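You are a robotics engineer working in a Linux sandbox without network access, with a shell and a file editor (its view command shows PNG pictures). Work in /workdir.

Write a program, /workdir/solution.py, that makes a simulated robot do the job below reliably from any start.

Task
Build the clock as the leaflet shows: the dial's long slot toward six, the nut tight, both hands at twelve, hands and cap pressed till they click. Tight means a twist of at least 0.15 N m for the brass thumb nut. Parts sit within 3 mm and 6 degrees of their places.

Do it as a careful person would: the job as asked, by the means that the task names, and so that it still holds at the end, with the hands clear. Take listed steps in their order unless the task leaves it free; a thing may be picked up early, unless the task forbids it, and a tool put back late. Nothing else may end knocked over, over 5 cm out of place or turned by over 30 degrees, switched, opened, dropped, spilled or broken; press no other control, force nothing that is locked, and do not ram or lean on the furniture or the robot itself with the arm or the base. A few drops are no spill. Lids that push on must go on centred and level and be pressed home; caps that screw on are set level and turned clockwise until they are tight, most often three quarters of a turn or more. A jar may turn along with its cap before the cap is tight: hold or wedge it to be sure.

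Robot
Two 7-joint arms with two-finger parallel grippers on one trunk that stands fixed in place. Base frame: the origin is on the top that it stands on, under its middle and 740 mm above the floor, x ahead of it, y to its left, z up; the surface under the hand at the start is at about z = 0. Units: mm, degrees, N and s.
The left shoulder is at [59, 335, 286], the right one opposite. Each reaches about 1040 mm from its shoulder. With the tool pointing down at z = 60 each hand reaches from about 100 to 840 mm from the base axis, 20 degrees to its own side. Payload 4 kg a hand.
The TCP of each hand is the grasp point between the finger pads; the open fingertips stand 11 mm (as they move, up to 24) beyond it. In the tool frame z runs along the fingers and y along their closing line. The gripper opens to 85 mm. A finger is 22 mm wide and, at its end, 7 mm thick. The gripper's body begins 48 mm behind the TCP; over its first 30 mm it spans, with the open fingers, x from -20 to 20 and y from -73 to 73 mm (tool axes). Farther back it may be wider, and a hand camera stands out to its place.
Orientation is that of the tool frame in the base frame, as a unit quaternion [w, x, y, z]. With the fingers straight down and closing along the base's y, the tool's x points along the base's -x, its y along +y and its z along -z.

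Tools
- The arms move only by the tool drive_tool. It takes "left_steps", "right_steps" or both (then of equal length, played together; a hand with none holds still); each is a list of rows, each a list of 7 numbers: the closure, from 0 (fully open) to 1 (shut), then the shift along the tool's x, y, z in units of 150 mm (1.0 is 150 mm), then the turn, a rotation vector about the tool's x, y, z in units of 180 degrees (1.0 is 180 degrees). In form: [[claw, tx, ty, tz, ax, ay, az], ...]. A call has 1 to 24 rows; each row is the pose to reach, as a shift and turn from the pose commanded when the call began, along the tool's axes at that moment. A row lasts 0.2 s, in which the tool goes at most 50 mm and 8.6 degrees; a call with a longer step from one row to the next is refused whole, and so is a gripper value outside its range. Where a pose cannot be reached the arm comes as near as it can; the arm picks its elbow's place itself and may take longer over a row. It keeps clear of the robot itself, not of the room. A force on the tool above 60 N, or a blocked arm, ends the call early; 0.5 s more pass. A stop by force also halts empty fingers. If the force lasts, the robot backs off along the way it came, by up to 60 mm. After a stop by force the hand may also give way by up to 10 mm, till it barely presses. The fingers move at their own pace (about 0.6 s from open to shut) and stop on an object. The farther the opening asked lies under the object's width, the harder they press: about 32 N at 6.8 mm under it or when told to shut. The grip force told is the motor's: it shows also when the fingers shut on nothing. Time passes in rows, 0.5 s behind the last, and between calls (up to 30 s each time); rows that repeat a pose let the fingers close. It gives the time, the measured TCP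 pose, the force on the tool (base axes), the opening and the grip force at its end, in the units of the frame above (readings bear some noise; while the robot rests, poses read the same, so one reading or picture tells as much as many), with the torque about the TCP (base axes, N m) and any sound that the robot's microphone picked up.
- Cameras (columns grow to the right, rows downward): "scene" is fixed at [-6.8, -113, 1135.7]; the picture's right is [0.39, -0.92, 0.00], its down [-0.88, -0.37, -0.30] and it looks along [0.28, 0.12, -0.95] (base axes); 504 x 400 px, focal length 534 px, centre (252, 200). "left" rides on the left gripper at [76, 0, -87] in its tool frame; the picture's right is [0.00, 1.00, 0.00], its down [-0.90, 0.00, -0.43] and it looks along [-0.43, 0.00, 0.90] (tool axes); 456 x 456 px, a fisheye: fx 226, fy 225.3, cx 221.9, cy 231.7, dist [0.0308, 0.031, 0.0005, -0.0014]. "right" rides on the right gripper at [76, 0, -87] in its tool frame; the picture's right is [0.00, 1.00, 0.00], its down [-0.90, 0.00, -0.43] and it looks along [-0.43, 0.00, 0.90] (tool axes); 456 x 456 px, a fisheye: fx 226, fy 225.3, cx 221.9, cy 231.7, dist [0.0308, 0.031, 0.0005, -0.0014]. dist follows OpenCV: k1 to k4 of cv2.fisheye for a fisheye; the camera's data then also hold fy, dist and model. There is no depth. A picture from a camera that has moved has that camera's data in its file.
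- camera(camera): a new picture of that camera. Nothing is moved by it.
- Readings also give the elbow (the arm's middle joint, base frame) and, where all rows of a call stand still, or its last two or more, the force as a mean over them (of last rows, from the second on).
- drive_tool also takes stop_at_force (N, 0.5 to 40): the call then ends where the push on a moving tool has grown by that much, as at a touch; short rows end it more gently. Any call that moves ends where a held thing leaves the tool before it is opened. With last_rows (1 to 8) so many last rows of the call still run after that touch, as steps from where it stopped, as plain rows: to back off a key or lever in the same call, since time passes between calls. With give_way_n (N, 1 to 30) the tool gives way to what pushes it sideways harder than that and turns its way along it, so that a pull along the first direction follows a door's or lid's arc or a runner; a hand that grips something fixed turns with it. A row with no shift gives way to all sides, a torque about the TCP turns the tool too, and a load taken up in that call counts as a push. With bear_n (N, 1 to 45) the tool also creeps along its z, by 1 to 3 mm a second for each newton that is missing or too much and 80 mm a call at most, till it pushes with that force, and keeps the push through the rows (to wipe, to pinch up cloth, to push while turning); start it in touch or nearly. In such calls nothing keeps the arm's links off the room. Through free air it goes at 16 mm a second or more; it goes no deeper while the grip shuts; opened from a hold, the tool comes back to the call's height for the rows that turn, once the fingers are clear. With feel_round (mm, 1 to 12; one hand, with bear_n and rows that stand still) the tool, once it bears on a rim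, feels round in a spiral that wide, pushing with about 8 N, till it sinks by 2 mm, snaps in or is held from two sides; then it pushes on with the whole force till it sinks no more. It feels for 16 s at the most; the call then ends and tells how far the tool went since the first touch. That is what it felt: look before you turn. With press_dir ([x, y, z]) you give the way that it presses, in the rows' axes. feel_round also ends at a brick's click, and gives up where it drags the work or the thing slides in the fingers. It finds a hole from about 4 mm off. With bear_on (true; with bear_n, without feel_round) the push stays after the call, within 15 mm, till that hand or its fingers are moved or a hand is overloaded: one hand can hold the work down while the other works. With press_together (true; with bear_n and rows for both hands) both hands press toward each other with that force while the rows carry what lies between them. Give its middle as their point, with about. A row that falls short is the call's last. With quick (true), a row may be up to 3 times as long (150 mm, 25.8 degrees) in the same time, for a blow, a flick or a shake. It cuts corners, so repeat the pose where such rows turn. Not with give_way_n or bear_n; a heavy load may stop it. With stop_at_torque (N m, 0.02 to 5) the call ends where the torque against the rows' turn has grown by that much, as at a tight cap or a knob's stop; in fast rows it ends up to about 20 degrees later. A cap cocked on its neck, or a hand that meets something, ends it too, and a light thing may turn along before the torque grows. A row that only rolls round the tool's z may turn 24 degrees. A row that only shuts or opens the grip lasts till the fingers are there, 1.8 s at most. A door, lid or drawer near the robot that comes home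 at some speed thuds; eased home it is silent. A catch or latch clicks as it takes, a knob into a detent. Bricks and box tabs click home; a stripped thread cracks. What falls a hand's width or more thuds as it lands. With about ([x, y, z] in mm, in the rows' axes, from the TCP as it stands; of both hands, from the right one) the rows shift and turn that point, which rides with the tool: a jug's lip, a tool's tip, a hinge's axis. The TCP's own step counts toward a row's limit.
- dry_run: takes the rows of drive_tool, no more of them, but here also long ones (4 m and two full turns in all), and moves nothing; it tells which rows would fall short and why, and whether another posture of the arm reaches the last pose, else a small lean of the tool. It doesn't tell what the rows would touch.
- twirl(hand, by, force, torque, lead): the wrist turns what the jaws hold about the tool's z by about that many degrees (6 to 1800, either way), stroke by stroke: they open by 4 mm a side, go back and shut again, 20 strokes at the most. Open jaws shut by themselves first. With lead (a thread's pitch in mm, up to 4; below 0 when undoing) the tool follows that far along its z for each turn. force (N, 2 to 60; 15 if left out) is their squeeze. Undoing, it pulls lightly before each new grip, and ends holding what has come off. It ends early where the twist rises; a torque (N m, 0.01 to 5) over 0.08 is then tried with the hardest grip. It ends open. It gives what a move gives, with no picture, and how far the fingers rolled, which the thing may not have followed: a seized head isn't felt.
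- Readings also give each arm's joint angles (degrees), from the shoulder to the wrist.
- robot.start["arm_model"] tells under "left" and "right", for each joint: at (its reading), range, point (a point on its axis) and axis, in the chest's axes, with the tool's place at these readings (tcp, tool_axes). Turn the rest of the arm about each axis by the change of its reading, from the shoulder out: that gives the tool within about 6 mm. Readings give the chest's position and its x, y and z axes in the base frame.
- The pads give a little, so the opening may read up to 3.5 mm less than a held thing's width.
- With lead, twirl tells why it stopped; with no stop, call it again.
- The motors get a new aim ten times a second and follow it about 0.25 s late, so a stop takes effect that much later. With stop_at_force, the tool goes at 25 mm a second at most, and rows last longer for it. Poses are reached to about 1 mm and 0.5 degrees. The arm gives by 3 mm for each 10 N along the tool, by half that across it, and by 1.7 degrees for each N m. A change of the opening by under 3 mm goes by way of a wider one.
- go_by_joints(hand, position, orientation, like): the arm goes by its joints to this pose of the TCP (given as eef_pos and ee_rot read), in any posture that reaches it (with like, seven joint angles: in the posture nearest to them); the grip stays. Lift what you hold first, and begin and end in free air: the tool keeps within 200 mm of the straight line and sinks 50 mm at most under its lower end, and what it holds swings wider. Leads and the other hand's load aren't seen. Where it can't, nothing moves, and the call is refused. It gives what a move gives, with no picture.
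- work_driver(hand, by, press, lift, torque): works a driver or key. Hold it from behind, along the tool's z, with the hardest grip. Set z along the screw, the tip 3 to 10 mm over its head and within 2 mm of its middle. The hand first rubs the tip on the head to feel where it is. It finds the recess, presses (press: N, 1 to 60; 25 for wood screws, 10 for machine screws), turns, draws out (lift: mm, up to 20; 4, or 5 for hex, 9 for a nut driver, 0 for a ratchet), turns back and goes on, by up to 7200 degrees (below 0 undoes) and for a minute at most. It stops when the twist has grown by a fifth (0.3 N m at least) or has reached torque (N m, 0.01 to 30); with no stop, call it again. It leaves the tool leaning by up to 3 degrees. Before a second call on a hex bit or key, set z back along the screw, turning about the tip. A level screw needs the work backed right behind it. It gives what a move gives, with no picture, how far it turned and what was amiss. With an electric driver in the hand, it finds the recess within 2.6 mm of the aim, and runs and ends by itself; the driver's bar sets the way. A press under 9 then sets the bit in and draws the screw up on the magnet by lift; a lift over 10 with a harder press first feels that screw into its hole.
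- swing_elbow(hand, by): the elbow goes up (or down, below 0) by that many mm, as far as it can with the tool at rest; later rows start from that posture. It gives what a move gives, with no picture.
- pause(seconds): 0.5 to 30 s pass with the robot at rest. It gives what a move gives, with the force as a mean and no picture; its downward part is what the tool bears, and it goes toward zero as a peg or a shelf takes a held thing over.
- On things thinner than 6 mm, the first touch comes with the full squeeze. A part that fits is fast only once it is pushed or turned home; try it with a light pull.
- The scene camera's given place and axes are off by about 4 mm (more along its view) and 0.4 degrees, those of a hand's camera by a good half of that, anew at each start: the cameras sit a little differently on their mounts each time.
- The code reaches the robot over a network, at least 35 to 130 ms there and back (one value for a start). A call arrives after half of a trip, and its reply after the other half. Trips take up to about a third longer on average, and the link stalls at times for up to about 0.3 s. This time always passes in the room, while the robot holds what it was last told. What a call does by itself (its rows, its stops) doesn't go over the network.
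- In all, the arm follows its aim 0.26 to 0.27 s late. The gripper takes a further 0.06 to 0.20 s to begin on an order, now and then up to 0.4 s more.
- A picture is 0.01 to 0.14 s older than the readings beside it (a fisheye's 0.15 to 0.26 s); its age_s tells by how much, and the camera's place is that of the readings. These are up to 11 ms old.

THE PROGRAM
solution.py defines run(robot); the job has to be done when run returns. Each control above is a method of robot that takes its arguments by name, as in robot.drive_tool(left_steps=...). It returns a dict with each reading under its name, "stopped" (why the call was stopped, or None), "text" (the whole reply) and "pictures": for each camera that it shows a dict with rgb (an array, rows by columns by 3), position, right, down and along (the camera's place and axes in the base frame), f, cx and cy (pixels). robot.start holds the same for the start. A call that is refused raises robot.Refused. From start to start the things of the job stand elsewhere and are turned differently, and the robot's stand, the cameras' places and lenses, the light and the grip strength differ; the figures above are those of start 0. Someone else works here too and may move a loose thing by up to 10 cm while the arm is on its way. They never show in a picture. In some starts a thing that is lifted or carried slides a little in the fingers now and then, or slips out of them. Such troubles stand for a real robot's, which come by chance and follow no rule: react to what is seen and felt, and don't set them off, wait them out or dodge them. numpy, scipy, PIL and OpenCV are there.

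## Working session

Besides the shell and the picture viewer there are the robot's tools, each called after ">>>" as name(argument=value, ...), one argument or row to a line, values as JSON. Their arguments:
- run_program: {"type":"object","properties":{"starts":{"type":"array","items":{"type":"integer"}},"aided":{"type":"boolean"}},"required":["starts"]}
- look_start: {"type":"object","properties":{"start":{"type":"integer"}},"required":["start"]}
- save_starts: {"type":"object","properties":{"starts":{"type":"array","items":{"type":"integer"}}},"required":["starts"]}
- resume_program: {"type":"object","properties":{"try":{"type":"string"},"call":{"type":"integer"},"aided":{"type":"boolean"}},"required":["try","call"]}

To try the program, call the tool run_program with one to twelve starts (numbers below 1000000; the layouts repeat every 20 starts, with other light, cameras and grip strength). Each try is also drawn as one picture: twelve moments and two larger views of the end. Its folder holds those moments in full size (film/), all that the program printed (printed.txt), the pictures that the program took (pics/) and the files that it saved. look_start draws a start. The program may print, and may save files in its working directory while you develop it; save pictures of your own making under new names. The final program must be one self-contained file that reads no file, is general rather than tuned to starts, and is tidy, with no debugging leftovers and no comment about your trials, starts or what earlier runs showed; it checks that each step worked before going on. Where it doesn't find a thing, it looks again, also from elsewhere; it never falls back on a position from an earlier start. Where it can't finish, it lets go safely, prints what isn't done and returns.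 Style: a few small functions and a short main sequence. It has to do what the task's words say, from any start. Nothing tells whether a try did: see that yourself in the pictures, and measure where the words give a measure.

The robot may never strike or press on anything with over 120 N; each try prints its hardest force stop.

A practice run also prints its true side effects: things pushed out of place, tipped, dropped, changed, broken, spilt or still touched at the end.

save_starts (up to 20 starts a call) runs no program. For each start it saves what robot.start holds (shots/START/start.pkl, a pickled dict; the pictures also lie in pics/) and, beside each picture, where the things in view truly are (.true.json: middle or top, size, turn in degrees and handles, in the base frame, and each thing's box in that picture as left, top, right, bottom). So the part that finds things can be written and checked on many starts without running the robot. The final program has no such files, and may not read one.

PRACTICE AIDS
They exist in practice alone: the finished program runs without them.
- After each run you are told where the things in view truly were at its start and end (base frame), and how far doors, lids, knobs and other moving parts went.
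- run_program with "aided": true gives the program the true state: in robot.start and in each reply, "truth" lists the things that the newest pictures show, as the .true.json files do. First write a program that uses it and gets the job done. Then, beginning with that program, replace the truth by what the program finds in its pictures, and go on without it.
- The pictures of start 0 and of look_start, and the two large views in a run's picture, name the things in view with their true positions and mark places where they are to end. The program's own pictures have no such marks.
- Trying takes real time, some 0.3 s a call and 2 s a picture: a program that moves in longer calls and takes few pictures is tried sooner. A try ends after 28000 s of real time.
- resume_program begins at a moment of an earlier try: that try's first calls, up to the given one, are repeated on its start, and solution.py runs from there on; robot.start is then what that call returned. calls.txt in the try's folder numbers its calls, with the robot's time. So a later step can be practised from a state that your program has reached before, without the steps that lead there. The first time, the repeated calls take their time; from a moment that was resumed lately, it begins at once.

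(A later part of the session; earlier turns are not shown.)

```bash
cd /workdir && cat src/d_see.py src/e_parts.py
```

```text
# ---------------------------------------------------------------- fitting outlines to pictures

BRIGHT, RED, BLUE, LOCAL = np.ones(3) / 3, X, Z, np.zeros(3)


def plan_view(view, centre, half, step):
    """Points of a level square grid, their colours in the picture, and which of them it shows."""
    ticks = np.arange(-half, half + step / 2, step)
    points = centre + grid(ticks, ticks, [0]).reshape(len(ticks), len(ticks), 3)
    pixels = view.project(points)
    return points, sample(view.rgb, pixels).clip(0, 255), view.shows(pixels)


def find_edges(view, points, tangents, mix, reach):
    """Near these points of an outline, the pixels where a mix of colours rises most steeply outward.

    The mix LOCAL stands for the difference between the colours outside and inside.
    """
    pixels = view.project(points)
    normals = unit((view.project(points + 0.1 * tangents) - pixels)[:, ::-1] * [-1, 1])
    steps = np.arange(-reach - 1, reach + 1.1, 0.25)
    colours = sample(view.rgb, pixels[:, None] + steps[:, None] * normals[:, None])
    mix = np.where(mix.any(1)[:, None], mix, unit(colours[:, -4:].mean(1) - colours[:, :4].mean(1)))
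    slope = ndimage.gaussian_filter1d(np.sum(colours * mix[:, None], -1), 2, order=1)[:, 4:-4]
    peak = slope.argmax(1)
    inside = np.clip(peak, 1, slope.shape[1] - 2)
    a, b, c = (slope[np.arange(len(peak)), inside + k] for k in (-1, 0, 1))
    offset = steps[inside + 4] + 0.125 * (a - c) / np.minimum(a - 2 * b + c, -1e-6)
    shown = view.shows(pixels - 2 * normals) & view.shows(pixels + 2 * normals)
    return pixels + offset[:, None] * normals, normals, shown & (peak == inside) & (b > 0.6), shown


def fit_pose(views, outline, start, spread, frame=None, reaches=(4, 3, 2, 1.5)):
    """Moves a thing until outline(view, pose), given in the thing's own frame, lies on the pictures' edges.

    `spread` tells how far it may shift and turn along the axes of `frame`; six more numbers let the
    camera's mount change too.  Returns the pose and the share of the outline in view that has an edge.
    """
    frame = start if frame is None else frame
    mount, values = views[0].mount.copy(), np.zeros(len(spread))
    stiffness = np.diag(1 / np.array(spread, float) ** 2)

    def place(trial):
        if len(trial) > 6:
            views[0].mount[:] = mount + trial[6:]
        return frame @ pose(trial[:3], trial[3:6]) @ inverse(frame) @ start

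    for reach in reaches:
        now, found, shown = place(values), [], 0
        for view in views:
            points, tangents, mix = outline(view, now)
            pixels, normals, good, seen = find_edges(view, apply(now, points), tangents @ now[:3, :3].T, mix, reach)
            found.append((view, points[good], pixels[good], normals[good]))
            shown += seen.sum()

        def misses(trial):
            at = place(trial)
            return np.concatenate([np.sum((v.project(apply(at, p)) - u) * n, -1) for v, p, u, n in found])

        for _ in range(4):
            miss = misses(values)
            slope = np.array([(misses(values + step) - miss) * 1e3 for step in np.eye(len(values)) / 1e3])
            weighted = slope / (1 + (4 * miss / reach) ** 2)
            values -= np.linalg.solve(weighted @ slope.T + stiffness, weighted @ miss + stiffness @ values)
    return place(values), np.sum(np.abs(misses(values)) < 0.8) / max(shown, 20)


def rings(centres, radius, mix, count):
    """The outline of level circles."""
    spokes = circle(1, 0, count)
    points = (np.reshape(centres, (-1, 1, 3)) + radius * spokes).reshape(-1, 3)
    return points, np.resize(np.cross(Z, spokes), points.shape), np.resize(mix, points.shape)


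def joined(*outlines):
    return [np.vstack(part) for part in zip(*outlines)]


def sight(eye, target):
    """Axes right, down and along of a straight look at a target."""
    along = unit(target - eye)
    right = unit(np.cross(along, [0.6, 0.8, 0.05]))
    return np.array([right, np.cross(along, right), along])


def silhouette(pieces, view, at, spacing=1.0):
    """The outline of a body made of convex pieces, as this picture shows it at this pose."""
    eye = apply(inverse(at), view.origin)
    axes = sight(eye, pieces[0].mean(0))

    def flat(points):
        v = (points - eye) @ axes.T
        return (100 * v[:, :2] / v[:, 2:]).astype(np.float32)

    loops = [piece[cv2.convexHull(flat(piece), clockwise=True, returnPoints=False)[:, 0]] for piece in pieces]
    outlines = []
    for loop in loops:
        closed = np.vstack([loop, loop[:1]])
        way = np.append(0, np.cumsum(norm(np.diff(flat(closed), axis=0))))
        stops = np.arange(0, way[-1], spacing * 100 / norm(eye))
        points = np.stack([np.interp(stops, way, column) for column in closed.T], -1)
        tangents = unit(np.diff(closed, axis=0))[np.searchsorted(way, stops, 'right') - 1]
        free = np.array([all(cv2.pointPolygonTest(flat(other), tuple(map(float, p)), True) < -0.5
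                             for other in loops if other is not loop) for p in flat(points)])
        outlines.append((points[free], tangents[free], np.zeros((free.sum(), 3))))
    return joined(*outlines)


# ---------------------------------------------------------------- the small parts

def shares(rgb):
    """Red, green and blue as shares of their sum."""
    return np.moveaxis((rgb + 5) / (rgb.sum(-1, keepdims=True) + 15), -1, 0)


def is_green(rgb):
    r, g, b = shares(rgb)
    return (g - np.maximum(r, b) > 0.045) & (b - r < 0.08)


def is_blue(rgb):
    r, g, b = shares(rgb)
    return b - np.maximum(r, g) > 0.15


def is_red(rgb):
    r, g, b = shares(rgb)
    return (r - 2 * g + b > 0.1) & (r - b > 0.12)


def is_brass(rgb):
    r, g, b = shares(rgb)
    return (g - b > 0.185) & (r > g - 0.02) & (r - 2 * g + b < 0.03)


def is_black(rgb):
    r, g, b = shares(rgb)
    grey = rgb.mean(-1).astype(np.uint8)
    return (grey < 0.58 * cv2.medianBlur(grey, len(grey) // 10 * 2 + 1)) & (np.abs(r - b) < 0.1)


def lathed(*profile, count=24):
    return np.vstack([circle(radius, z, count) for radius, z in profile])


def pointer(root, widest, length):
    """A clock hand: its hub, and its blade along x."""
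    edge = np.array([[5, root, 0], [0.7 * length, widest, 0], [length, 0.1, 0]])
    blade = np.vstack([edge, edge * [1, -1, 1]])
    return [lathed((8, 0), (8, 6.4)), np.vstack([blade, blade + 1.3 * Z])]


@dataclass(eq=False)
class Kind:
    """A kind of part.  Its frame lies in the middle of its foot, with z up along its axis.

    `tips` is the height over its foot at which the fingertips end when they hold it.
    """
    name: str
    coloured: object
    pieces: list
    tips: float
    bore: float = 0.0

    def __post_init__(self):
        self.points = np.vstack(self.pieces)
        self.radius, self.height = self.pieces[0][:, 0].max(), self.pieces[0][:, 2].max()
        self.has_blade = len(self.pieces) > 1
        self.middle = self.height / 2 * Z
        self.centre = self.middle + self.has_blade * self.points[:, 0].max() / 3 * X
        self.span = norm(self.points - self.centre).max()

    def outline(self, view, at):
        parts = [silhouette(self.pieces, view, at)]
        eye = unit(apply(inverse(at), view.origin) - self.middle)
        if self.bore and abs(eye[2]) > 0.3:
            face = (eye[2] > 0) * self.height * Z
            points, tangents, mix = rings(face, self.bore, BRIGHT, 16)
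            parts.append((points, tangents * np.sign(eye[2]), mix))
        return joined(*parts)


BEAD = [lathed((8, 0), (8.8, 0.8), (8.8, 14.5), (8.1, 16.4), (6.3, 18), (3.3, 18.9))]
ORANGE, BLUE_BEAD, GREEN = (Kind(f'{name} bead', test, BEAD, 7.5) for name, test in
                            (('orange', is_red), ('blue', is_blue), ('green', is_green)))
NUT = Kind('nut', is_brass, [lathed((11.6, 0), (11.6, 9))], 1.5, 4.25)
CAP = Kind('cap', is_brass, [lathed((6.9, 0), (6.9, 9.1), (4, 11.8))], 2)
HOUR = Kind('hour hand', is_black, pointer(3.4, 5.1, 50), 1, 2.9)
MINUTE = Kind('minute hand', is_red, pointer(2.3, 3.5, 72), 1, 1.65)
CELL = 0.7


def tilt_of(poses):
    return angle_between(poses[..., :3, 2], Z)


def turned(*angles):
    """Attitudes for all combinations of these turns about z, y and x."""
    angles = grid(*angles)
    poses = np.tile(np.eye(4), (len(angles), 1, 1))
    poses[:, :3, :3] = Rotation.from_euler('ZYX', angles, degrees=True).as_matrix()
    return poses


def leaning_attitudes(kind, yaw):
    """The ways in which a part may lean or lie; a blade points roughly along yaw."""
    if kind.has_blade:
        return turned(yaw + np.add.outer([0, 180], np.arange(-10, 11, 5)).ravel(), [-14, 0, 14], [-80, -40, 0, 40, 80, 180])
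    return turned(np.arange(0, 360, 15), [20, 35, 50, 70, 90] if kind is NUT else [25, 60, 90, 180], [0])


def edge_field(image, faint):
    """Two channels that give the doubled direction of edges; all but faint edges count alike."""
    along, across = (np.atleast_3d(ndimage.gaussian_filter(image, 1, order, axes=(0, 1))) for order in ((1, 0), (0, 1)))
    a, b, mixed = (along ** 2).sum(-1), (across ** 2).sum(-1), (along * across).sum(-1)
    return np.dstack([a - b, 2 * mixed]) / (a + b + faint ** 2)[..., None]


def cast(eye, points, centre):
    """The cells of a plan view about a centre in which an eye sees these points."""
    return (eye + (points - eye) * (centre[2] - eye[2]) / (points[:, 2:] - eye[2]) - centre)[:, :2] / CELL


def template(kind, eye, at, centre):
    """Weights for a plan view's edges and colour that add up to 1 where it shows the part."""
    half = int(kind.span * 1.25 / CELL) + 5
    shape = np.zeros((2 * half + 1,) * 2, np.uint8)
    for piece in kind.pieces:
        corners = (16 * (cast(eye, apply(at, piece), centre)[:, ::-1] + half)).astype(np.int32)
        cv2.fillConvexPoly(shape, cv2.convexHull(corners), 255, cv2.LINE_AA, 4)
    shape = shape.astype(np.float32) / 255
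    edges = edge_field(shape, 0.3)
    border = cv2.dilate(shape, np.ones((7, 7))) - shape
    return np.dstack([0.7 * edges / norm(edges).sum(), 0.3 * (shape / shape.sum() - border / border.sum())])


def match(kind, views, near, attitudes, reach, rise=10):
    """For each attitude, the pose near a point at which the part matches the pictures best, and how well."""
    poses = aimed(attitudes, near, kind.centre)
    shifts = grid(*[np.arange(-reach, reach + 0.1)] * 2, np.arange(-rise, rise + 1, 2))
    scores = np.zeros((len(poses), len(shifts)), np.float32)
    for view in views:
        cells = cast(view.origin, near + shifts, near).round().astype(int)
        margin = np.abs(cells).max()
        _, rgb, shown = plan_view(view, near, (margin + int(kind.span * 1.25 / CELL) + 5) * CELL, CELL)
        field = (np.dstack([edge_field(rgb, 3), kind.coloured(rgb)]) * shown[..., None]).astype(np.float32)
        for score, at in zip(scores, poses):
            response = cv2.matchTemplate(field, template(kind, view.origin, at, near).astype(np.float32), cv2.TM_CCORR)
            score += response[tuple((cells + margin).T)] / len(views)
    return shifted(poses, shifts[scores.argmax(1)]), scores.max(1)


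def refine(kind, views, guess, rise=3.0, tipping=0.01):
    spread = (3, 3, rise, tipping, tipping, 10 if kind.has_blade else 0.01)
    return fit_pose(views, kind.outline, guess, spread, guess @ pose(kind.middle), (2.5, 2, 1.5, 1.5))


def upright_attitudes(kind):
    return turned(np.arange(0, 360 if kind.has_blade else 1, 3), [0], [0])


def oddness(kind, tilt):
    """How unlikely a part is to rest at this tilt."""
    if kind.has_blade or kind is NUT or abs(tilt - 90) < 12:
        return 0.1
    return 0.2 if kind is CAP and tilt > 168 else 0.35


def measure(kind, views, near, reach=20):
    """A part's pose from close pictures; None if they don't show it near that point."""
    poses, scores = match(kind, views, near, upright_attitudes(kind), reach)
    if scores.max() < 0.36:
        return None
    guess = poses[scores.argmax()]
    best, share = refine(kind, views, guess)
    best_score = share + scores.max()
    DEBUG.append((0, round(share, 2), round(float(scores.max()), 2)))  # DEBUG
    if share < 0.88:
        poses, scores = match(kind, views, apply(guess, kind.centre), leaning_attitudes(kind, bearing(guess[:3, 0])), 14)
        for _ in range(3):
            guess = poses[scores.argmax()]
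            at, share = refine(kind, views, guess, tipping=10)
            score = share + scores.max() - oddness(kind, tilt_of(at))
            DEBUG.append((round(float(tilt_of(at))), round(share, 2), round(float(scores.max()), 2)))  # DEBUG
            if score > best_score:
                best, best_score = at, score
            scores[angle_between(poses[:, :3, 2], guess[:3, 2]) < 30] = 0
    return best if best_score > 1.1 else None


def measure_held(kind, view, grip):
    """A held part's pose in the tool frame, starting from what it was, and the share of its outline seen there."""
    guess = view.tool @ grip
    turns = turned(np.arange(-24, 25, 3), [-12, 0, 12], [0]) if kind.has_blade else turned([0], [0], [0])
    poses, scores = match(kind, [view], apply(guess, kind.centre), guess @ turns, 12 if kind.has_blade else 5, 0)
    guess = poses[scores.argmax()]
    ray = unit(apply(guess, kind.middle) - view.origin)
    guess = shifted(guess, ray * (apply(view.tool @ grip, kind.middle) - apply(guess, kind.middle))[2] / ray[2])
    spread = (2, 1, 0.2, 0.3, 3, 10 if kind.has_blade else 0.01)
    at, share = fit_pose([view], kind.outline, guess, spread, aimed(view.tool, apply(guess, kind.middle)), (2.5, 2, 1.5, 1.5))
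    return inverse(view.tool) @ at, share
DEBUG = []  # DEBUG
```

```bash
cd /workdir && cat src/f_back.py src/g_bench.py
```

```text
# ---------------------------------------------------------------- the back and the dial

BACK_TOP, BACK_RADIUS, HUB_TOP = 22.0, 124.0, 34.0
SOCKET_RING, SOCKET_RADIUS, SOCKET_FLOOR = 100.0, 9.45, 15.7
SOCKETS = SOCKET_RING * heading(-30.0 * np.arange(12))
FLAT = (10, 10, 0.01, 0.001, 0.001, 10)


def level(x, y, yaw, z=0.0):
    return pose((x, y, z), yaw * Z)


def warmth(rgb):
    """About 0 for the table, 0.13 for pine, 0.27 for oak and 0.4 for brass."""
    r, _, b = shares(rgb)
    return r - b


def ring_mean(values, shown, step, inner, outer):
    """Around each cell, the mean of the shown values between two radii."""
    ticks = np.arange(-np.ceil(outer / step), np.ceil(outer / step) + 1) * step
    radius = np.hypot(*np.meshgrid(ticks, ticks))
    kernel = ((radius >= inner) & (radius <= outer)).astype(np.float32)
    total, count = (cv2.filter2D(v.astype(np.float32), -1, kernel / kernel.sum(), borderType=cv2.BORDER_CONSTANT)
                    for v in (values * shown, shown))
    return total / np.maximum(count, 0.45)


def back_outline(view, at, filled=()):
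    """The back's rim and sockets.  Its x axis points to twelve; `filled` lists the hours that have a bead."""
    empty = np.setdiff1d(np.arange(12), filled)
    beads = [silhouette([BEAD[0][48:] + SOCKETS[hour] + SOCKET_FLOOR * Z], view, at, 3) for hour in filled]
    return joined(rings(BACK_TOP * Z, BACK_RADIUS, BLUE, 90),
                  rings(SOCKETS[empty] + BACK_TOP * Z, SOCKET_RADIUS, BRIGHT, 16), *beads)


def spot_back(view):
    """The rough pose of the oak back, up to a turn of whole hours; None if the picture lacks it."""
    points, rgb, shown = plan_view(view, view.origin * [1, 1, 0] + BACK_TOP * Z, 380, 2.5)
    oak = np.clip(warmth(rgb) / 0.22, 0, 1) * ~is_red(rgb)
    score = ring_mean(oak, shown, 2.5, 100, 122) - ring_mean(oak, shown, 2.5, 127, 140)
    score += np.minimum(score, 0.5) + ring_mean(oak, shown, 2.5, 80, 122) - 1
    centre = points[np.unravel_index(score.argmax(), score.shape)]
    if score.max() < 0.4:
        return None
    turns = np.arange(0, 360, 1.5)
    pixels = view.project(centre + SOCKET_RING * heading(turns)[:, None] + circle(5, 0, 6))
    colour = np.log(sample(view.rgb, pixels).clip(0) + 20).mean(1)
    shown = view.shows(pixels).all(1)
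    dark = norm(colour - np.percentile(colour[shown], [70, 50, 50], axis=0).diagonal())
    wave = np.sum((dark - dark[shown].mean()) * shown * np.exp(12j * np.radians(turns)))
    return level(*centre[:2], np.degrees(np.angle(wave)) / 12)


def turned_to_twelve(views, back):
    """The back's pose turned by whole hours so that its x axis points to the brass hanger."""
    patch = grid(np.arange(128, 148, 3), np.arange(-10, 11, 4), [1])
    options = [back @ level(0, 0, 30 * hour) for hour in range(12)]
    brass = np.zeros(12)
    for view in views:
        pixels = view.project(apply(np.array(options), patch))
        shown = view.shows(pixels) & (norm(view.hit(pixels, BACK_TOP)[..., :2] - back[:2, 3]) > BACK_RADIUS + 3)
        brass += np.sum(is_brass(sample(view.rgb, pixels).clip(0)) & shown, 1) / np.maximum(shown.sum(1), 10)
    order = np.argsort(brass)
    return options[order[-1]], (brass[order[-1]] - brass[order[-2]]) / len(views)


DIAL_RADIUS, DIAL_THICKNESS, DIAL_TOP = 75.0, 4.0, 38.0
DISC = lathed((DIAL_RADIUS, 0), (DIAL_RADIUS, DIAL_THICKNESS), count=120)


def oval(angle, middle, length, width):
    """The outline of a mark on the dial that lies along a spoke."""
    spokes, at = circle(1, 0, 12), level(0, 0, angle, DIAL_THICKNESS)
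    tangents = unit(np.cross(Z, spokes) * [length, width, 0]) @ at[:3, :3].T
    return apply(at, middle * X + spokes * [length, width, 0]), tangents, np.resize(RED, spokes.shape)


MARKS = [oval(180, 34.5, 9.2, 1.9)] + [oval(side * angle, *size) for side in (1, -1) for angle, *size in
                                       ((15.6, 47.2, 3, 3), (68, 48.5, 5.7, 1.7), (144, 46.3, 5.7, 1.7))]


def dial_outline(view, at):
    """The dial's rim and marks.  Its x axis points away from the long slot."""
    return joined(rings(DIAL_THICKNESS * Z, DIAL_RADIUS - 0.3, LOCAL, 90), *MARKS)


def is_teal(rgb):
    r, g, b = shares(rgb)
    return np.minimum(g, b) - r > 0.06


def dial_turn(views, centre):
    """The dial's pose with its foot here, turned so that its marks lie on dark places."""
    options = np.array([level(*centre[:2], yaw, centre[2]) for yaw in range(360)])
    points, tangents, _ = joined(*MARKS)
    outward = np.cross(tangents, Z)
    contrast = np.zeros(len(options))
    for view in views:
        inner, outer = (view.project(apply(options, points + step * outward)) for step in (-1.5, 3))
        rise = np.log(sample(view.rgb[..., 0], outer).clip(20) / sample(view.rgb[..., 0], inner).clip(20))
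        contrast += np.mean(rise.clip(-0.3, 0.3) * view.shows(inner) * view.shows(outer), 1)
    return options[contrast.argmax()]


def spot_dial(view, foot=36.0):
    """The rough pose of the dial; None if the picture lacks it."""
    points, rgb, shown = plan_view(view, view.origin * [1, 1, 0] + (foot + DIAL_THICKNESS) * Z, 380, 2.5)
    teal = is_teal(rgb)
    score = sum(sign * ring_mean(teal, shown, 2.5, *radii) for sign, *radii in ((1, 64, 74), (-1, 78, 90), (-1, 0, 55)))
    if score.max() < 0.35:
        return None
    return dial_turn([view], points[np.unravel_index(score.argmax(), score.shape)] - DIAL_THICKNESS * Z)


def best_sighting(views, spot, outline):
    """Where one of these pictures shows the back or the dial best; None if none does."""
    fits = [(fit_pose([view], outline, guess, (10, 10, 10, 1, 1, 10), reaches=(6, 4, 2, 1.5)), guess[2, 3])
            for view in views for guess in [spot(view)] if guess is not None]
    DEBUG.append([(f[0][0][:3, 3].round().tolist(), round(float(bearing(f[0][0][:3, 0]))), round(float(f[0][1]), 2)) for f in fits])  # DEBUG
    (at, share), z = max(fits, key=lambda fit: fit[0][1], default=((None, 0), 0))
    return level(*at[:2, 3], bearing(at[:3, 0]), z) if share > 0.55 else None


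# ---------------------------------------------------------------- what lies where

BOARD_TOP, DIMPLE_FLOOR, SHAFT_TOP = 12.0, 9.0, 66.5
LOOKING_WIDTH = 30
KINDS = (NUT, ORANGE, BLUE_BEAD, GREEN, HOUR, MINUTE, CAP)


@dataclass(eq=False)
class Sighting:
    """A patch in a part's colour and size, and how many pictures show it there."""
    kind: Kind
    point: np.ndarray
    views: list
    count: int = 1

    @cached_property
    def likeness(self):
        showing = [view for view in self.views if view.shows(view.project(self.point))]
        nearest = sorted(showing, key=lambda view: norm(view.origin - self.point))[:2]
        return match(self.kind, nearest, self.point, upright_attitudes(self.kind)[::2], 14)[1].max()


def patches(view, kinds):
    """The kind and the middle, as if it lay on the table, of each patch that may be a part."""
    reach = 1.35 * view.origin[2]
    points, rgb, shown = plan_view(view, view.origin * [1, 1, 0] + 10 * Z, reach, 1.2)
    shown &= norm((points - view.origin)[..., :2]) < reach
    for kind in kinds:
        mask = cv2.morphologyEx((kind.coloured(rgb) & shown).astype(np.uint8), cv2.MORPH_CLOSE, np.ones((3, 3)))
        for contour in cv2.findContours(mask, cv2.RETR_LIST, cv2.CHAIN_APPROX_NONE)[0]:
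            middle, sides, _ = cv2.minAreaRect(points[contour[:, 0, 1], contour[:, 0, 0], :2].astype(np.float32))
            length = kind.points[:, 0].max() + kind.radius
            if 0.55 * length < max(sides) < length + 1.5 * kind.height + 8 and 0.7 < min(sides) / kind.radius < 3.6:
                yield kind, np.array([*middle, 10])


class Bench:
    """The two arms, what they have seen, and how far the clock is built."""

    def __init__(self, robot):
        shared = {'reply': robot.start}
        self.arms = [Arm(robot, name, shared) for name in ('left', 'right')]
        self.back = self.stand = None
        self.dial_is_on = False
        self.filled, self.mounted = [], []
        self.overviews, self.sightings = [], []
        self.chance = np.random.default_rng(0)
        self.setbacks = 0

    def back_outline(self, view, at):
        return back_outline(view, at, self.filled)

    def on_back(self, point):
        return np.inf if self.back is None else norm(point[:2] - self.back[:2, 3])

    def floor(self, point):
        """The height of the clock at this place; 0 beside it."""
        if self.dial_is_on and self.on_back(point) < DIAL_RADIUS:
            return DIAL_TOP
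        return BACK_TOP if self.on_back(point) < BACK_RADIUS else 0.0

    def solids(self, target=None):
        """What a hand has to keep clear of, but for the part at `target`."""
        solids = list(ROBOT_SOLIDS)
        if self.back is not None:
            centre = self.back[:3, 3]
            solids += [solid(centre, BACK_TOP, radius=BACK_RADIUS + 2),
                       solid(centre, DIAL_TOP, radius=DIAL_RADIUS + 1 if self.dial_is_on else 24)]
            solids += [solid(apply(self.back, SOCKETS[hour]), 36, radius=11) for hour in self.filled]
            if target is None or self.on_back(target) > 5:
                solids += [solid(centre, SHAFT_TOP + 8, radius=9), solid(centre, 48, radius=13)]
                solids += [solid(apply(self.back, 36 * X), 60, (36, 0), 6, bearing(self.back[:3, 0]))] * (HOUR in self.mounted)
        if self.stand is not None:
            solids += [solid(self.stand[:3, 3], 44, radius=32 if self.dial_is_on else DIAL_RADIUS + 2)]
            far = max(self.stand[0, 3] + 100, 0 if target is None else target[0] + 24)
            solids += [solid((far + step + 500, 0), top, (500, 2000)) for step, top in ((0, 75), (55, 150), (100, 330))]
        return solids + [solid(s.point, s.kind.height + BOARD_TOP * (s.kind.pieces is not BEAD) + 1, radius=s.kind.radius + 3)
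                         for s in self.sightings if s.count > 1 and not s.kind.has_blade
                         and (target is None or norm(s.point[:2] - target[:2]) > 16)]

    def is_built_in(self, point):
        """Whether a patch here belongs to the clock itself."""
        x, y, _ = apply(inverse(self.back), point)
        on_shaft = np.hypot(x, y) < 30 or (HOUR in self.mounted and -20 < x < 85 and abs(y) < 25)
        return (on_shaft or np.hypot(x - BACK_RADIUS - 12, y) < 16
                or any(np.hypot(*(SOCKETS[hour, :2] - (x, y))) < 14 for hour in self.filled))

    def notice(self, views, centre=np.zeros(3), radius=2000):
        """Renews the sightings about a point from new pictures."""
        def covered(point):
            return norm(point[:2] - centre[:2]) < radius and any(view.shows(view.project(point)) for view in views)

        fresh = []
        for view in views:
            for kind, point in patches(view, [kind for kind in KINDS if kind not in self.mounted]):
                raised = (view.hit(view.project(point), z + 6) for z in (DIAL_TOP, BACK_TOP))
                point = next((p for p in raised if self.floor(p) + 7 > p[2]), point)
                if not covered(point) or self.is_built_in(point) or distance_to(ROBOT_SOLIDS, point[None] + 20 * Z)[0] < -5:
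                    continue
                same = next((s for s in fresh if s.kind is kind and norm(s.point - point) < 16), None)
                if same is None:
                    fresh.append(Sighting(kind, point, views))
                else:
                    same.count += 1
                    same.point += (point - same.point) / same.count
        self.sightings = [s for s in self.sightings if not covered(s.point)] + fresh

    def forget(self, point, radius=20):
        self.sightings = [s for s in self.sightings if norm(s.point[:2] - point[:2]) > radius]

    def take(self, arm):
        """Makes room for this arm."""
        park(self.arms[arm is self.arms[0]], self.solids())
        return arm


def boards(views, centre, half, step):
    """Solids for the cells about a point in which most pictures show wood."""
    votes = 0
    for view in views:
        points, rgb, shown = plan_view(view, centre * [1, 1, 0] + BOARD_TOP * Z, half, step)
        votes = votes + shown * np.where((warmth(rgb) > 0.08) & ~is_red(rgb), 2, -3)
    return [solid(point, BOARD_TOP, (step / 2, step / 2)) for point in points[votes > 0]]


def survey(bench):
    """Pictures of the whole table, from somewhat other places each time."""
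    bench.overviews = []
    for arm, places in zip(bench.arms, ([(170, 470), (380, 330), (130, 130), (380, 30)],
                                        [(130, -560), (350, -570), (380, -300), (170, -150)])):
        bench.take(arm).open(LOOKING_WIDTH)
        for place in places + bench.chance.uniform(-30, 30, (4, 2)):
            bench.overviews.append(look_at(arm, np.append(place, 0), bench.solids(), [(50, 0, 220)]))


def find_back(bench, arm):
    """Finds the back anew, with its twelve, when it is no longer where it was."""
    for _ in range(5):
        target = bench.back[:3, 3] + bench.chance.uniform(-40, 40, 3) * [1, 1, 0]
        view = look_at(arm, target, bench.solids(), [(*bench.chance.uniform((40, -40), (80, 40)), 200)])
        rough = best_sighting([view], spot_back, bench.back_outline)
        if rough is not None:
            bench.back, lead = turned_to_twelve([view], rough)
            if lead > 0.15:
                return
    raise Trouble('the back is not to be seen')


def see_back(bench, views):
    """Corrects the back's pose from close pictures; tells whether it is about where it was."""
    at, share = fit_pose(views, bench.back_outline, bench.back, FLAT, reaches=(6, 4, 2, 1.5))
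    print('   back', at[:2, 3], bearing(at[:3, 0]).round(1), round(share, 2))  # DEBUG
    if share > 0.6:
        bench.back = at
    return share > 0.6


def get_bearings(bench):
    """Finds the back and the dial, corrects both cameras on the back, and notes where the small parts lie."""
    survey(bench)
    bench.back = best_sighting(bench.overviews, spot_back, bench.back_outline)
    bench.stand = best_sighting(bench.overviews, spot_dial, dial_outline)
    if bench.back is None or bench.stand is None:
        raise Trouble('the back or the dial is not to be seen')
    for arm in bench.arms[::-1]:
        if not any(calibrate(bench, arm) for _ in range(3)):
            raise Trouble('the back is not seen well')
    bench.notice(bench.overviews)


def calibrate(bench, arm):
    """Corrects a camera's mount from pictures of the back; tells whether that worked."""
    views = look_around(bench.take(arm), bench.back[:3, 3] + BACK_TOP * Z, bench.solids())
    rough = best_sighting(views[-2:], spot_back, bench.back_outline)
    if rough is not None:
        arm.mount[:] = 0
        at, share = fit_pose(views, bench.back_outline, rough, (*FLAT, 3, 3, 3, 0.25, 0.25, 0.1), reaches=(8, 6, 4, 2, 1.5))
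        bench.back, lead = turned_to_twelve(views, at)
        print('   cal', arm.name, arm.mount.round(2).tolist(), bench.back[:2, 3], bearing(bench.back[:3, 0]).round(1), round(share, 2), round(lead, 2))  # DEBUG
        if share > 0.72 and lead > 0.1:
            return True
        arm.mount[:] = 0
    find_back(bench, arm)
    return False
```

```bash
cd /workdir && cat src/h_handle.py src/i_steps.py
```

```text
# ---------------------------------------------------------------- picking and setting down

SPINS = turned(np.arange(0, 360, 15), [0], [0])
SLACK = 11


@dataclass
class Part:
    """A loose part as measured, the height of what it rests on, and the solids about it."""
    kind: Kind
    pose: np.ndarray
    floor: float
    solids: list


def settled(bench, kind, views, at):
    """A measured pose made to agree with what the part rests on, and that thing's height."""
    lowest = apply(at, kind.points)[:, 2].min()
    floor = bench.floor(at[:3, 3]) or BOARD_TOP * (lowest > 5.5)
    foot = DIMPLE_FLOOR if kind.pieces is BEAD and floor == BOARD_TOP else floor
    if tilt_of(at) < 1 and abs(lowest - foot) < 6:
        return refine(kind, views, shifted(at, (foot - at[2, 3]) * Z), rise=0.01)[0], floor
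    if tilt_of(at) > 1 and not kind.has_blade:
        at = aimed(turned([bearing(at[:3, 2])], [tilt_of(at)], [0])[0], apply(at, kind.middle), kind.middle)
    return shifted(at, np.clip(floor - lowest, -2, 3) * Z), floor


def inspect(bench, kind, point):
    """Measures the part of this kind that lies about here; None if there is none."""
    arm = bench.take(min(bench.arms, key=lambda arm: abs(norm(point - arm.shoulder) - 520) + 200 * (arm.side * point[1] < -150)
                         - 100 * (arm.side * arm.tool[1, 3] < 500)))
    if abs(arm.width - LOOKING_WIDTH) > 8:
        arm.open(LOOKING_WIDTH)
    views = [look_at(arm, point, bench.solids(point))]
    views.append(look_at(arm, point, bench.solids(point), others=views))
    at = measure(kind, views, point)
    print('   saw', kind.name, arm.name, point.round(), None if at is None else (at[:3, 3].round(1), tilt_of(at).round()), [tuple(map(float, d)) for d in DEBUG[-4:] if len(d) == 3 and np.isscalar(d[0])]); DEBUG.clear()  # DEBUG
    bench.notice(views, point, 140)
    if at is None:
        bench.sightings = [s for s in bench.sightings if s.kind is not kind or norm(s.point - point) > 12]
        return None
    at, floor = settled(bench, kind, views, at)
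    middle = apply(at, kind.middle)
    bench.forget(middle)
    wood = [cell for cell in boards(views, middle, 48, 4) if norm(cell[:2] - middle[:2]) > kind.radius + 2]
    return Part(kind, at, floor, bench.solids(middle) + wood)


def find_part(bench, kind):
    """Looks closely at the likeliest places of a part, and over the whole table again if it is at none."""
    for _ in range(3):
        for _ in range(4):
            best = max((s for s in bench.sightings if s.kind is kind), default=None,
                       key=lambda s: s.likeness + 0.3 * (s.likeness > 0.5 and bench.floor(s.point) > 0))
            if best is None or best.likeness < 0.38:
                break
            bench.sightings.remove(best)
            part = inspect(bench, kind, best.point)
            if part:
                return part
        survey(bench)
        bench.notice(bench.overviews)
    raise Trouble(f'no {kind.name} is to be found')


def grasp(spin, lean, height, slide, width):
    """A tool pose in a part's frame: the edge of the fingertips crosses the part's axis at this height."""
    return aimed(pointing(spin, lean, spin), height * Z, (-slide, 0, tip_reach(width)))


def working_grasps(kind):
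    """Grasps with which a part can be fitted: tool poses in its frame, their widths and their costs."""
    for spin, lean in itertools.product(range(0, 360, 15), [0] if kind is NUT else [0, 12, -12, 24, -24]):
        over_blade = kind.has_blade and abs(wrap(spin, 180)) > 20
        height = kind.tips + 1.3 * over_blade + 5 * np.sin(np.radians(abs(lean)))
        cost = abs(lean) / 4 + 3 * over_blade + kind.has_blade * abs(spin - 180) / 45
        yield grasp(spin, lean, height, 6 * np.sign(lean), 2 * kind.radius), 2 * kind.radius, cost


def righting_grasps(kind):
    """Grasps that serve to stand a part up."""
    for spin, lean, share, slide in itertools.product(range(0, 360, 15), (0, 15, -15, 25, -25, 35, -35, 45, -45, 55, -55),
                                                      (0.2, 0.35, 0.5), (-6, -3, 0, 3, 6)):
        if not kind.has_blade or abs(wrap(spin, 180)) < 20:
            yield grasp(spin, lean, share * kind.height, slide, 2 * kind.radius), 2 * kind.radius, 6 * share + abs(slide) / 4
    for spin, side in itertools.product(range(0, 360, 15) if kind.has_blade else [], (90, -90)):
        by_the_faces = aimed(pose(turn=spin * Z) @ pose(turn=side * X), kind.middle, (0, 0, tip_reach(kind.height) - 2))
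        yield by_the_faces, kind.height, 5


def pick(bench, part, grasps, seats, seat_costs):
    """Picks a part up so that it can be brought to one of the seats.

    Returns the arm and the part's pose in the tool frame, or None where no grasp serves.
    """
    grasps, widths, costs = map(np.array, zip(*grasps))
    tools, opening = part.pose @ grasps, widths.max() + SLACK
    costs = costs + lean_of(tools) / 15 + 2 * np.abs(tools[:, 2, 1]) / 0.2 + bench.chance.random(len(costs)) * 2 * bench.setbacks
    for width in set(widths):
        costs[widths == width] += crowding(tools[widths == width], width + SLACK, part.solids, part.floor)
    order = [i for i in np.argsort(costs)[:150] if np.isfinite(costs[i])]
    if not order:
        return None
    tools, widths, drops = tools[order], widths[order], seats @ grasps[order, None]
    drop_costs = seat_costs + crowding(drops, opening, bench.solids(seats[0, :3, 3]), bench.floor(seats[0, :3, 3]))
    totals = {arm: costs[order] + (drop_costs + effort(arm, from_above(drops))).min(1) for arm in bench.arms}
    for arm in totals:
        totals[arm][arm.side * tools[:, 1, 3] < -360] = np.inf
    arm = min(totals, key=lambda arm: (totals[arm] + effort(arm, from_above(tools))).min() + (arm.side * arm.tool[1, 3] > 500))
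    if not np.isfinite(totals[arm] + effort(arm, from_above(tools))).any():
        return None
    i = go(bench.take(arm), from_above(tools), totals[arm], part.solids)
    print('   pick', arm.name, 'lean', lean_of(tools[i]).round(), 'yaw', bearing(-tools[i, :3, 0]).round(), 'cost', totals[arm][i].round(1))  # DEBUG
    arm.open(widths[i] + SLACK)
    arm.line(shifted(tools[i], 22 * Z), 15, stop_at_force=5)
    if arm.line(tools[i], 2, stop_at_force=4) and arm.miss(tools[i]) > 2:
        raise Trouble(f'the fingers met something beside the {part.kind.name}')
    arm.open(0)
    grip = inverse(arm.tool) @ part.pose
    grip[1, 3] -= apply(grip, part.kind.middle)[1]
    arm.line(shifted(arm.aim, max(seats[0, 2, 3] + 32 - part.floor, 45) * Z), 10)
    if abs(arm.width - widths[i]) > 3.5:
        raise Trouble(f'the {part.kind.name} is not in the fingers')
    return arm, grip


def let_go(arm, rise=45):
    arm.open(arm.width + 9)
    arm.line(shifted(arm.aim, rise * Z), 10)


def resting_places(bench, kind, at):
    """Poses on the bare table, in both arms' reach, from which a part falls upright; and their costs."""
    spots = grid(np.arange(130, 480, 25), np.arange(-250, 251, 25), [0])
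    spots = spots[np.all([np.abs(norm((spots - arm.shoulder)[:, :2]) - 490) < 200 for arm in bench.arms], 0)]
    solids = bench.solids() + boards(bench.overviews, np.array([300, 0, 0]), 340, 12)
    room = distance_to(solids, spots)
    spots = spots[np.argsort(norm(spots - at[:3, 3]) / 20 - np.minimum(room, 50 + kind.span))[:2]]
    axis, tilt = unit(np.cross(at[:3, 2], Z)), tilt_of(at)
    seats, costs = [], []
    for left, drop, spot in itertools.product((0, 40, 65), (1.5, 4), spots):
        if left == 0 or (left < tilt - 30 and (kind.pieces is not BEAD or tilt > 120)):
            attitude = pose(turn=(tilt - left) * axis) @ aimed(at, np.zeros(3))
            poses = aimed(SPINS @ attitude, spot, kind.middle)
            poses = shifted(poses, (drop - apply(poses[0], kind.points)[:, 2].min()) * Z)
            seats.append(poses)
            costs.append(left / 6 + drop / 2 + np.maximum(20 - distance_to(solids, apply(poses, kind.points)).min(1), 0))
    return np.concatenate(seats), np.concatenate(costs)


def set_down(bench, arm, kind, grip, seats, costs):
    """Puts a held part down at one of these poses, and notes it there."""
    tools = seats @ inverse(grip)
    costs = costs + lean_of(tools) / 15 + crowding(tools, arm.width + 9, bench.solids(), -0.7)
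    i = go(arm, from_above(tools), costs, bench.solids())
    print('   down', arm.name, seats[i, :3, 3], 'tilt', tilt_of(seats[i]).round(), 'lean', lean_of(tools[i]).round())  # DEBUG
    arm.line(shifted(tools[i], 10 * Z), 15, stop_at_force=5)
    arm.line(tools[i], 1, stop_at_force=3)
    arm.open(arm.width + 14)
    arm.line(shifted(arm.aim @ pose(-20 * Z), 35 * Z), 8)
    bench.sightings.append(Sighting(kind, apply(seats[i], kind.centre), [], 2))
    bench.sightings[-1].likeness = 1


def fetch(bench, kind, seats):
    """Gets a part into a hand that can bring it to one of these poses on the back.

    A part that lies badly is first stood up on the bare table.
    """
    for _ in range(4):
        part = find_part(bench, kind)
        held = tilt_of(part.pose) < 20 and pick(bench, part, working_grasps(kind), bench.back @ seats, 0)
        if held:
            return held
        places = resting_places(bench, kind, part.pose)
        held = pick(bench, part, righting_grasps(kind), *places)
        if not held:
            raise Trouble(f'the {kind.name} cannot be grasped where it lies')
        set_down(bench, held[0], kind, held[1], *places)
    raise Trouble(f'the {kind.name} will not stand')


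def line_up(bench, arm, kind, grip, seats, hover):
    """Holds a part over its seat and measures both in one picture; returns the tool pose that seats it."""
    for _ in range(3):
        tools, seat = bench.back @ seats @ inverse(grip), apply(bench.back, seats[0, :3, 3])
        off_centre = norm((apply(tools, CAMERA[None])[:, 0] - bench.back[:3, 3])[:, :2])
        costs = off_centre / 40 + crowding(tools, arm.width + 9, bench.solids(seat), bench.floor(seat) - 3)
        i = go(arm, from_above(tools, hover), costs, bench.solids())
        if arm.width < 2 * kind.radius - 3.5:
            raise Trouble(f'the {kind.name} slipped out of the fingers')
        view = arm.look()
        if see_back(bench, [view]):
            seen, share = measure_held(kind, view, grip)
            print('   held', kind.name, seen[:3, 3] - grip[:3, 3], turn_of(seen @ inverse(grip)), round(share, 2))  # DEBUG
            grip = seen if share > 0.45 else grip
            return bench.back @ seats[i] @ inverse(grip)
        find_back(bench, arm)
    raise Trouble('the back is not to be seen')


# ---------------------------------------------------------------- the dial

CRADLE_WIDTH, CRADLE_DEPTH = 66, 7
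THREAD_TOP, SLEEVE_TOP = 47.0, 54.5
AROUND = np.vstack([np.zeros(3), circle(1, 0, 6), circle(2, 0, 12)])


def cradle(centre, side, lean, gap=0.0):
    """The pose of an open hand whose slanting finger edges bear the dial's rim from one side."""
    touch = centre + heading(side) * (np.sqrt(DIAL_RADIUS ** 2 - CRADLE_WIDTH ** 2 / 4) + gap)
    return aimed(pointing(side, lean, side), touch, (11, 0, tip_reach(CRADLE_WIDTH) - CRADLE_DEPTH))


def hang(lean):
    """How far the cradling fingers reach under the dial."""
    return CRADLE_DEPTH * np.cos(np.radians(lean)) + 22 * np.sin(np.radians(lean))


def choose_cradle(bench, dial):
    """For each arm, the side from which it bears the dial and its lean."""
    options = list(itertools.product(range(60, 165, 5), (15, 22, 30, 37)))
    solids = [s for s in bench.solids() if norm(s[:2] - dial[:2]) > 10]
    costs = []
    for arm in bench.arms:
        stops = (dial + 60 * Z, dial, bench.back[:3, 3] + 90 * Z, bench.back[:3, 3] + 40 * Z)
        routes = np.array([[cradle(stop, side + 90 - 90 * arm.side, lean, 5) for stop in stops] for side, lean in options])
        costs.append(effort(arm, routes) + crowding(routes[:, 1], CRADLE_WIDTH, solids, BOARD_TOP)
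                     + np.array(options)[:, 1] / 5 + bench.chance.random(len(options)) * bench.setbacks)
    total = costs[0][:, None] + costs[1] + np.where(np.equal.outer(*[np.array(options)[:, 0]] * 2), 0, np.inf)
    if not np.isfinite(total.min()):
        raise Trouble('the hands have no room beside the dial')
    left, right = np.unravel_index(total.argmin(), total.shape)
    return {bench.arms[0]: options[left], bench.arms[1]: (options[right][0] + 180, options[right][1])}


def see_dial(bench, arm, centre):
    """The pose of the dial that lies about here, from two pictures; None if it doesn't."""
    views = [look_at(arm, centre, bench.solids(), CLOSE + 45 * Z)]
    views.append(look_at(arm, centre, bench.solids(), CLOSE + 45 * Z, views))
    rough = best_sighting(views, lambda view: spot_dial(view, centre[2]), dial_outline)
    if rough is None:
        return None, views
    at, share = fit_pose(views, dial_outline, dial_turn(views, rough[:3, 3]), (10, 10, 5, 0.001, 0.001, 10))
    print('   dial', at[:3, 3], bearing(at[:3, 0]).round(1), round(share, 2))  # DEBUG
    return at if share > 0.45 else None, views


def lift_dial(bench):
    """Takes the dial between both hands; returns the function that gives their poses for a place of the dial."""
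    dial, views = see_dial(bench, bench.take(bench.arms[1]), bench.stand[:3, 3])
    if dial is None:
        get_bearings(bench)
        raise Trouble('the dial is not where it was')
    bench.stand = level(*dial[:2, 3], 0, bench.stand[2, 3])
    centre = bench.stand[:3, 3]
    bench.notice(views, centre, 160)
    sides = choose_cradle(bench, centre)
    print('   cradle', list(sides.values()))  # DEBUG

    def poses(at, gap):
        return {arm: cradle(at, *sides[arm], gap) for arm in sides}

    for arm in bench.arms[::-1]:
        arm.open(CRADLE_WIDTH)
        stops = ((centre + 70 * Z, 35), (centre, 0), (bench.back[:3, 3] + 90 * Z, 0), (bench.back[:3, 3] + 40 * Z, 0))
        go(arm, [[poses(*stop)[arm] for stop in stops]], 0, bench.solids())
    move(poses(centre + 20 * Z, 8), 15)
    if move(poses(centre, 8), 2, stop_at_force=4):
        raise Trouble('the fingers met something beside the dial')
    for gap in np.arange(1.5, -8, -0.7):
        move(poses(centre, gap), 4)
        if sum(arm.read('contact_force') @ heading(sides[arm][0]) for arm in sides) > 11:
            return (lambda at, more=0: poses(at, gap + more)), max(hang(lean) for _, lean in sides.values()), dial
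    raise Trouble('the dial is not between the hands')


def lower(goals, drop, step, force, slack=1.0):
    """Lowers a held part by `drop` to these poses of the hands, trying a little to each side where it is stopped.

    Returns the offset with which it came within `slack` of the goal, or None.
    """
    for offset in AROUND * step:
        move({arm: shifted(goal, offset + drop * Z) for arm, goal in goals.items()}, 4)
        move({arm: shifted(goal, offset) for arm, goal in goals.items()}, force / 6, stop_at_force=force)
        short = np.mean([arm.tool[2, 3] - goal[2, 3] for arm, goal in goals.items()])
        print('   lower', offset[:2], round(short, 1), *[(a.tool[:2, 3] - goals[a][:2, 3], a.read('contact_force')) for a in goals], next(iter(goals)).shared['reply'].get('heard', ''))  # DEBUG
        if short < slack:
            return offset
        move({arm: shifted(arm.aim, 2.5 * Z) for arm in goals}, 3)
    return None


def fit_dial(bench):
    poses, below, dial = lift_dial(bench)
    move(poses(dial[:3, 3] * [1, 1, 0] + 50 * Z), 4)
    move(poses(dial[:3, 3] * [1, 1, 0] + 90 * Z), 10)
    for _ in range(3):
        above = bench.back[:3, 3] + (SHAFT_TOP + 8) * Z
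        move(poses(above + 15 * Z), 15)
        move(poses(above), 10)
        views = [arm.look() for arm in bench.arms]
        held, share = fit_pose(views, dial_outline, aimed(dial, above), (5, 5, 1, 1, 1, 5))
        print('   held dial', held[:3, 3] - above, turn_of(held), round(share, 2))  # DEBUG
        for view in views:
            view.blank(view.free, apply(held, DISC * 1.02))
        if see_back(bench, views):
            break
    offset = (above - held[:3, 3]) * [1, 1, 0]
    seat = bench.back[:3, 3] + offset
    move(poses(seat + (SHAFT_TOP + 4) * Z), 4)
    move(poses(seat + (THREAD_TOP + 2) * Z), 1.5, stop_at_force=4)
    seat = seat + lower(poses(seat + (THREAD_TOP - 3) * Z), 5, 1.2, 3)
    seat = seat + max(HUB_TOP, BACK_TOP + below + 1) * Z
    move(poses(seat), 1, stop_at_force=4)
    move(poses(seat, 2.5), 1)
    for arm in bench.arms:
        arm.claw = 0.0
    drive({arm: [[0] * 7] for arm in bench.arms})
    move(poses(seat + 3 * Z, 12), 3)
    move(poses(seat + 80 * Z, 35), 20)
    bench.dial_is_on = True


def dial_error(bench, arm):
    """By how much the dial on the shaft has to turn to have its long slot toward six."""
    dial, views = see_dial(bench, arm, bench.back[:3, 3] + HUB_TOP * Z)
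    if not see_back(bench, views):
        find_back(bench, arm)
    if dial is None or norm(dial[:3, 3] - bench.back[:3, 3] - HUB_TOP * Z) > 4:
        raise Trouble('the dial is not on the shaft')
    return wrap(bearing(bench.back[:3, 0]) - bearing(dial[:3, 0]))


def spin_dial(bench, arm, by):
    """Turns the dial on the shaft with two fingertips."""
    arm.open(CRADLE_WIDTH)
    face = bench.back[:3, 3] + DIAL_TOP * Z
    tools = aimed(SPINS @ pointing(0), face, (0, 0, tip_reach(CRADLE_WIDTH)))
    routes = np.stack([shifted(tools, 40 * Z), tools @ pose(turn=-by / 2 * Z), tools @ pose(turn=-by * Z)], 1)
    tool = tools[go(arm, routes, 0, bench.solids())]
    arm.line(shifted(tool, 4 * Z), 10, stop_at_force=5)
    arm.line(shifted(tool, -4 * Z), 0.5, stop_at_force=3)
    arm.line(shifted(arm.aim, -1.7 * Z))
    print('   spin', round(by, 1), arm.tool[2, 3] - tool[2, 3], arm.read('contact_force'))  # DEBUG
    arm.line(arm.aim @ pose(turn=-by * Z))
    print('   spun', arm.read('contact_force'), arm.read('ft_torque'))  # DEBUG
    arm.line(shifted(arm.aim, 40 * Z), 10)


def set_dial(bench):
    arm = bench.take(clock_arm(bench))
    for _ in range(8):
        error = dial_error(bench, arm)
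        if abs(error) < 1.2:
            return
        spin_dial(bench, arm, np.clip(error, -80, 80))
    raise Trouble('the dial does not turn to its place')


def clock_arm(bench):
    """The arm that works best over the shaft."""
    tools = from_above(aimed(SPINS @ pointing(0), bench.back[:3, 3] + 60 * Z))
    return min(bench.arms, key=lambda arm: np.median(effort(arm, tools)) + (arm.side * arm.tool[1, 3] > 500))
```

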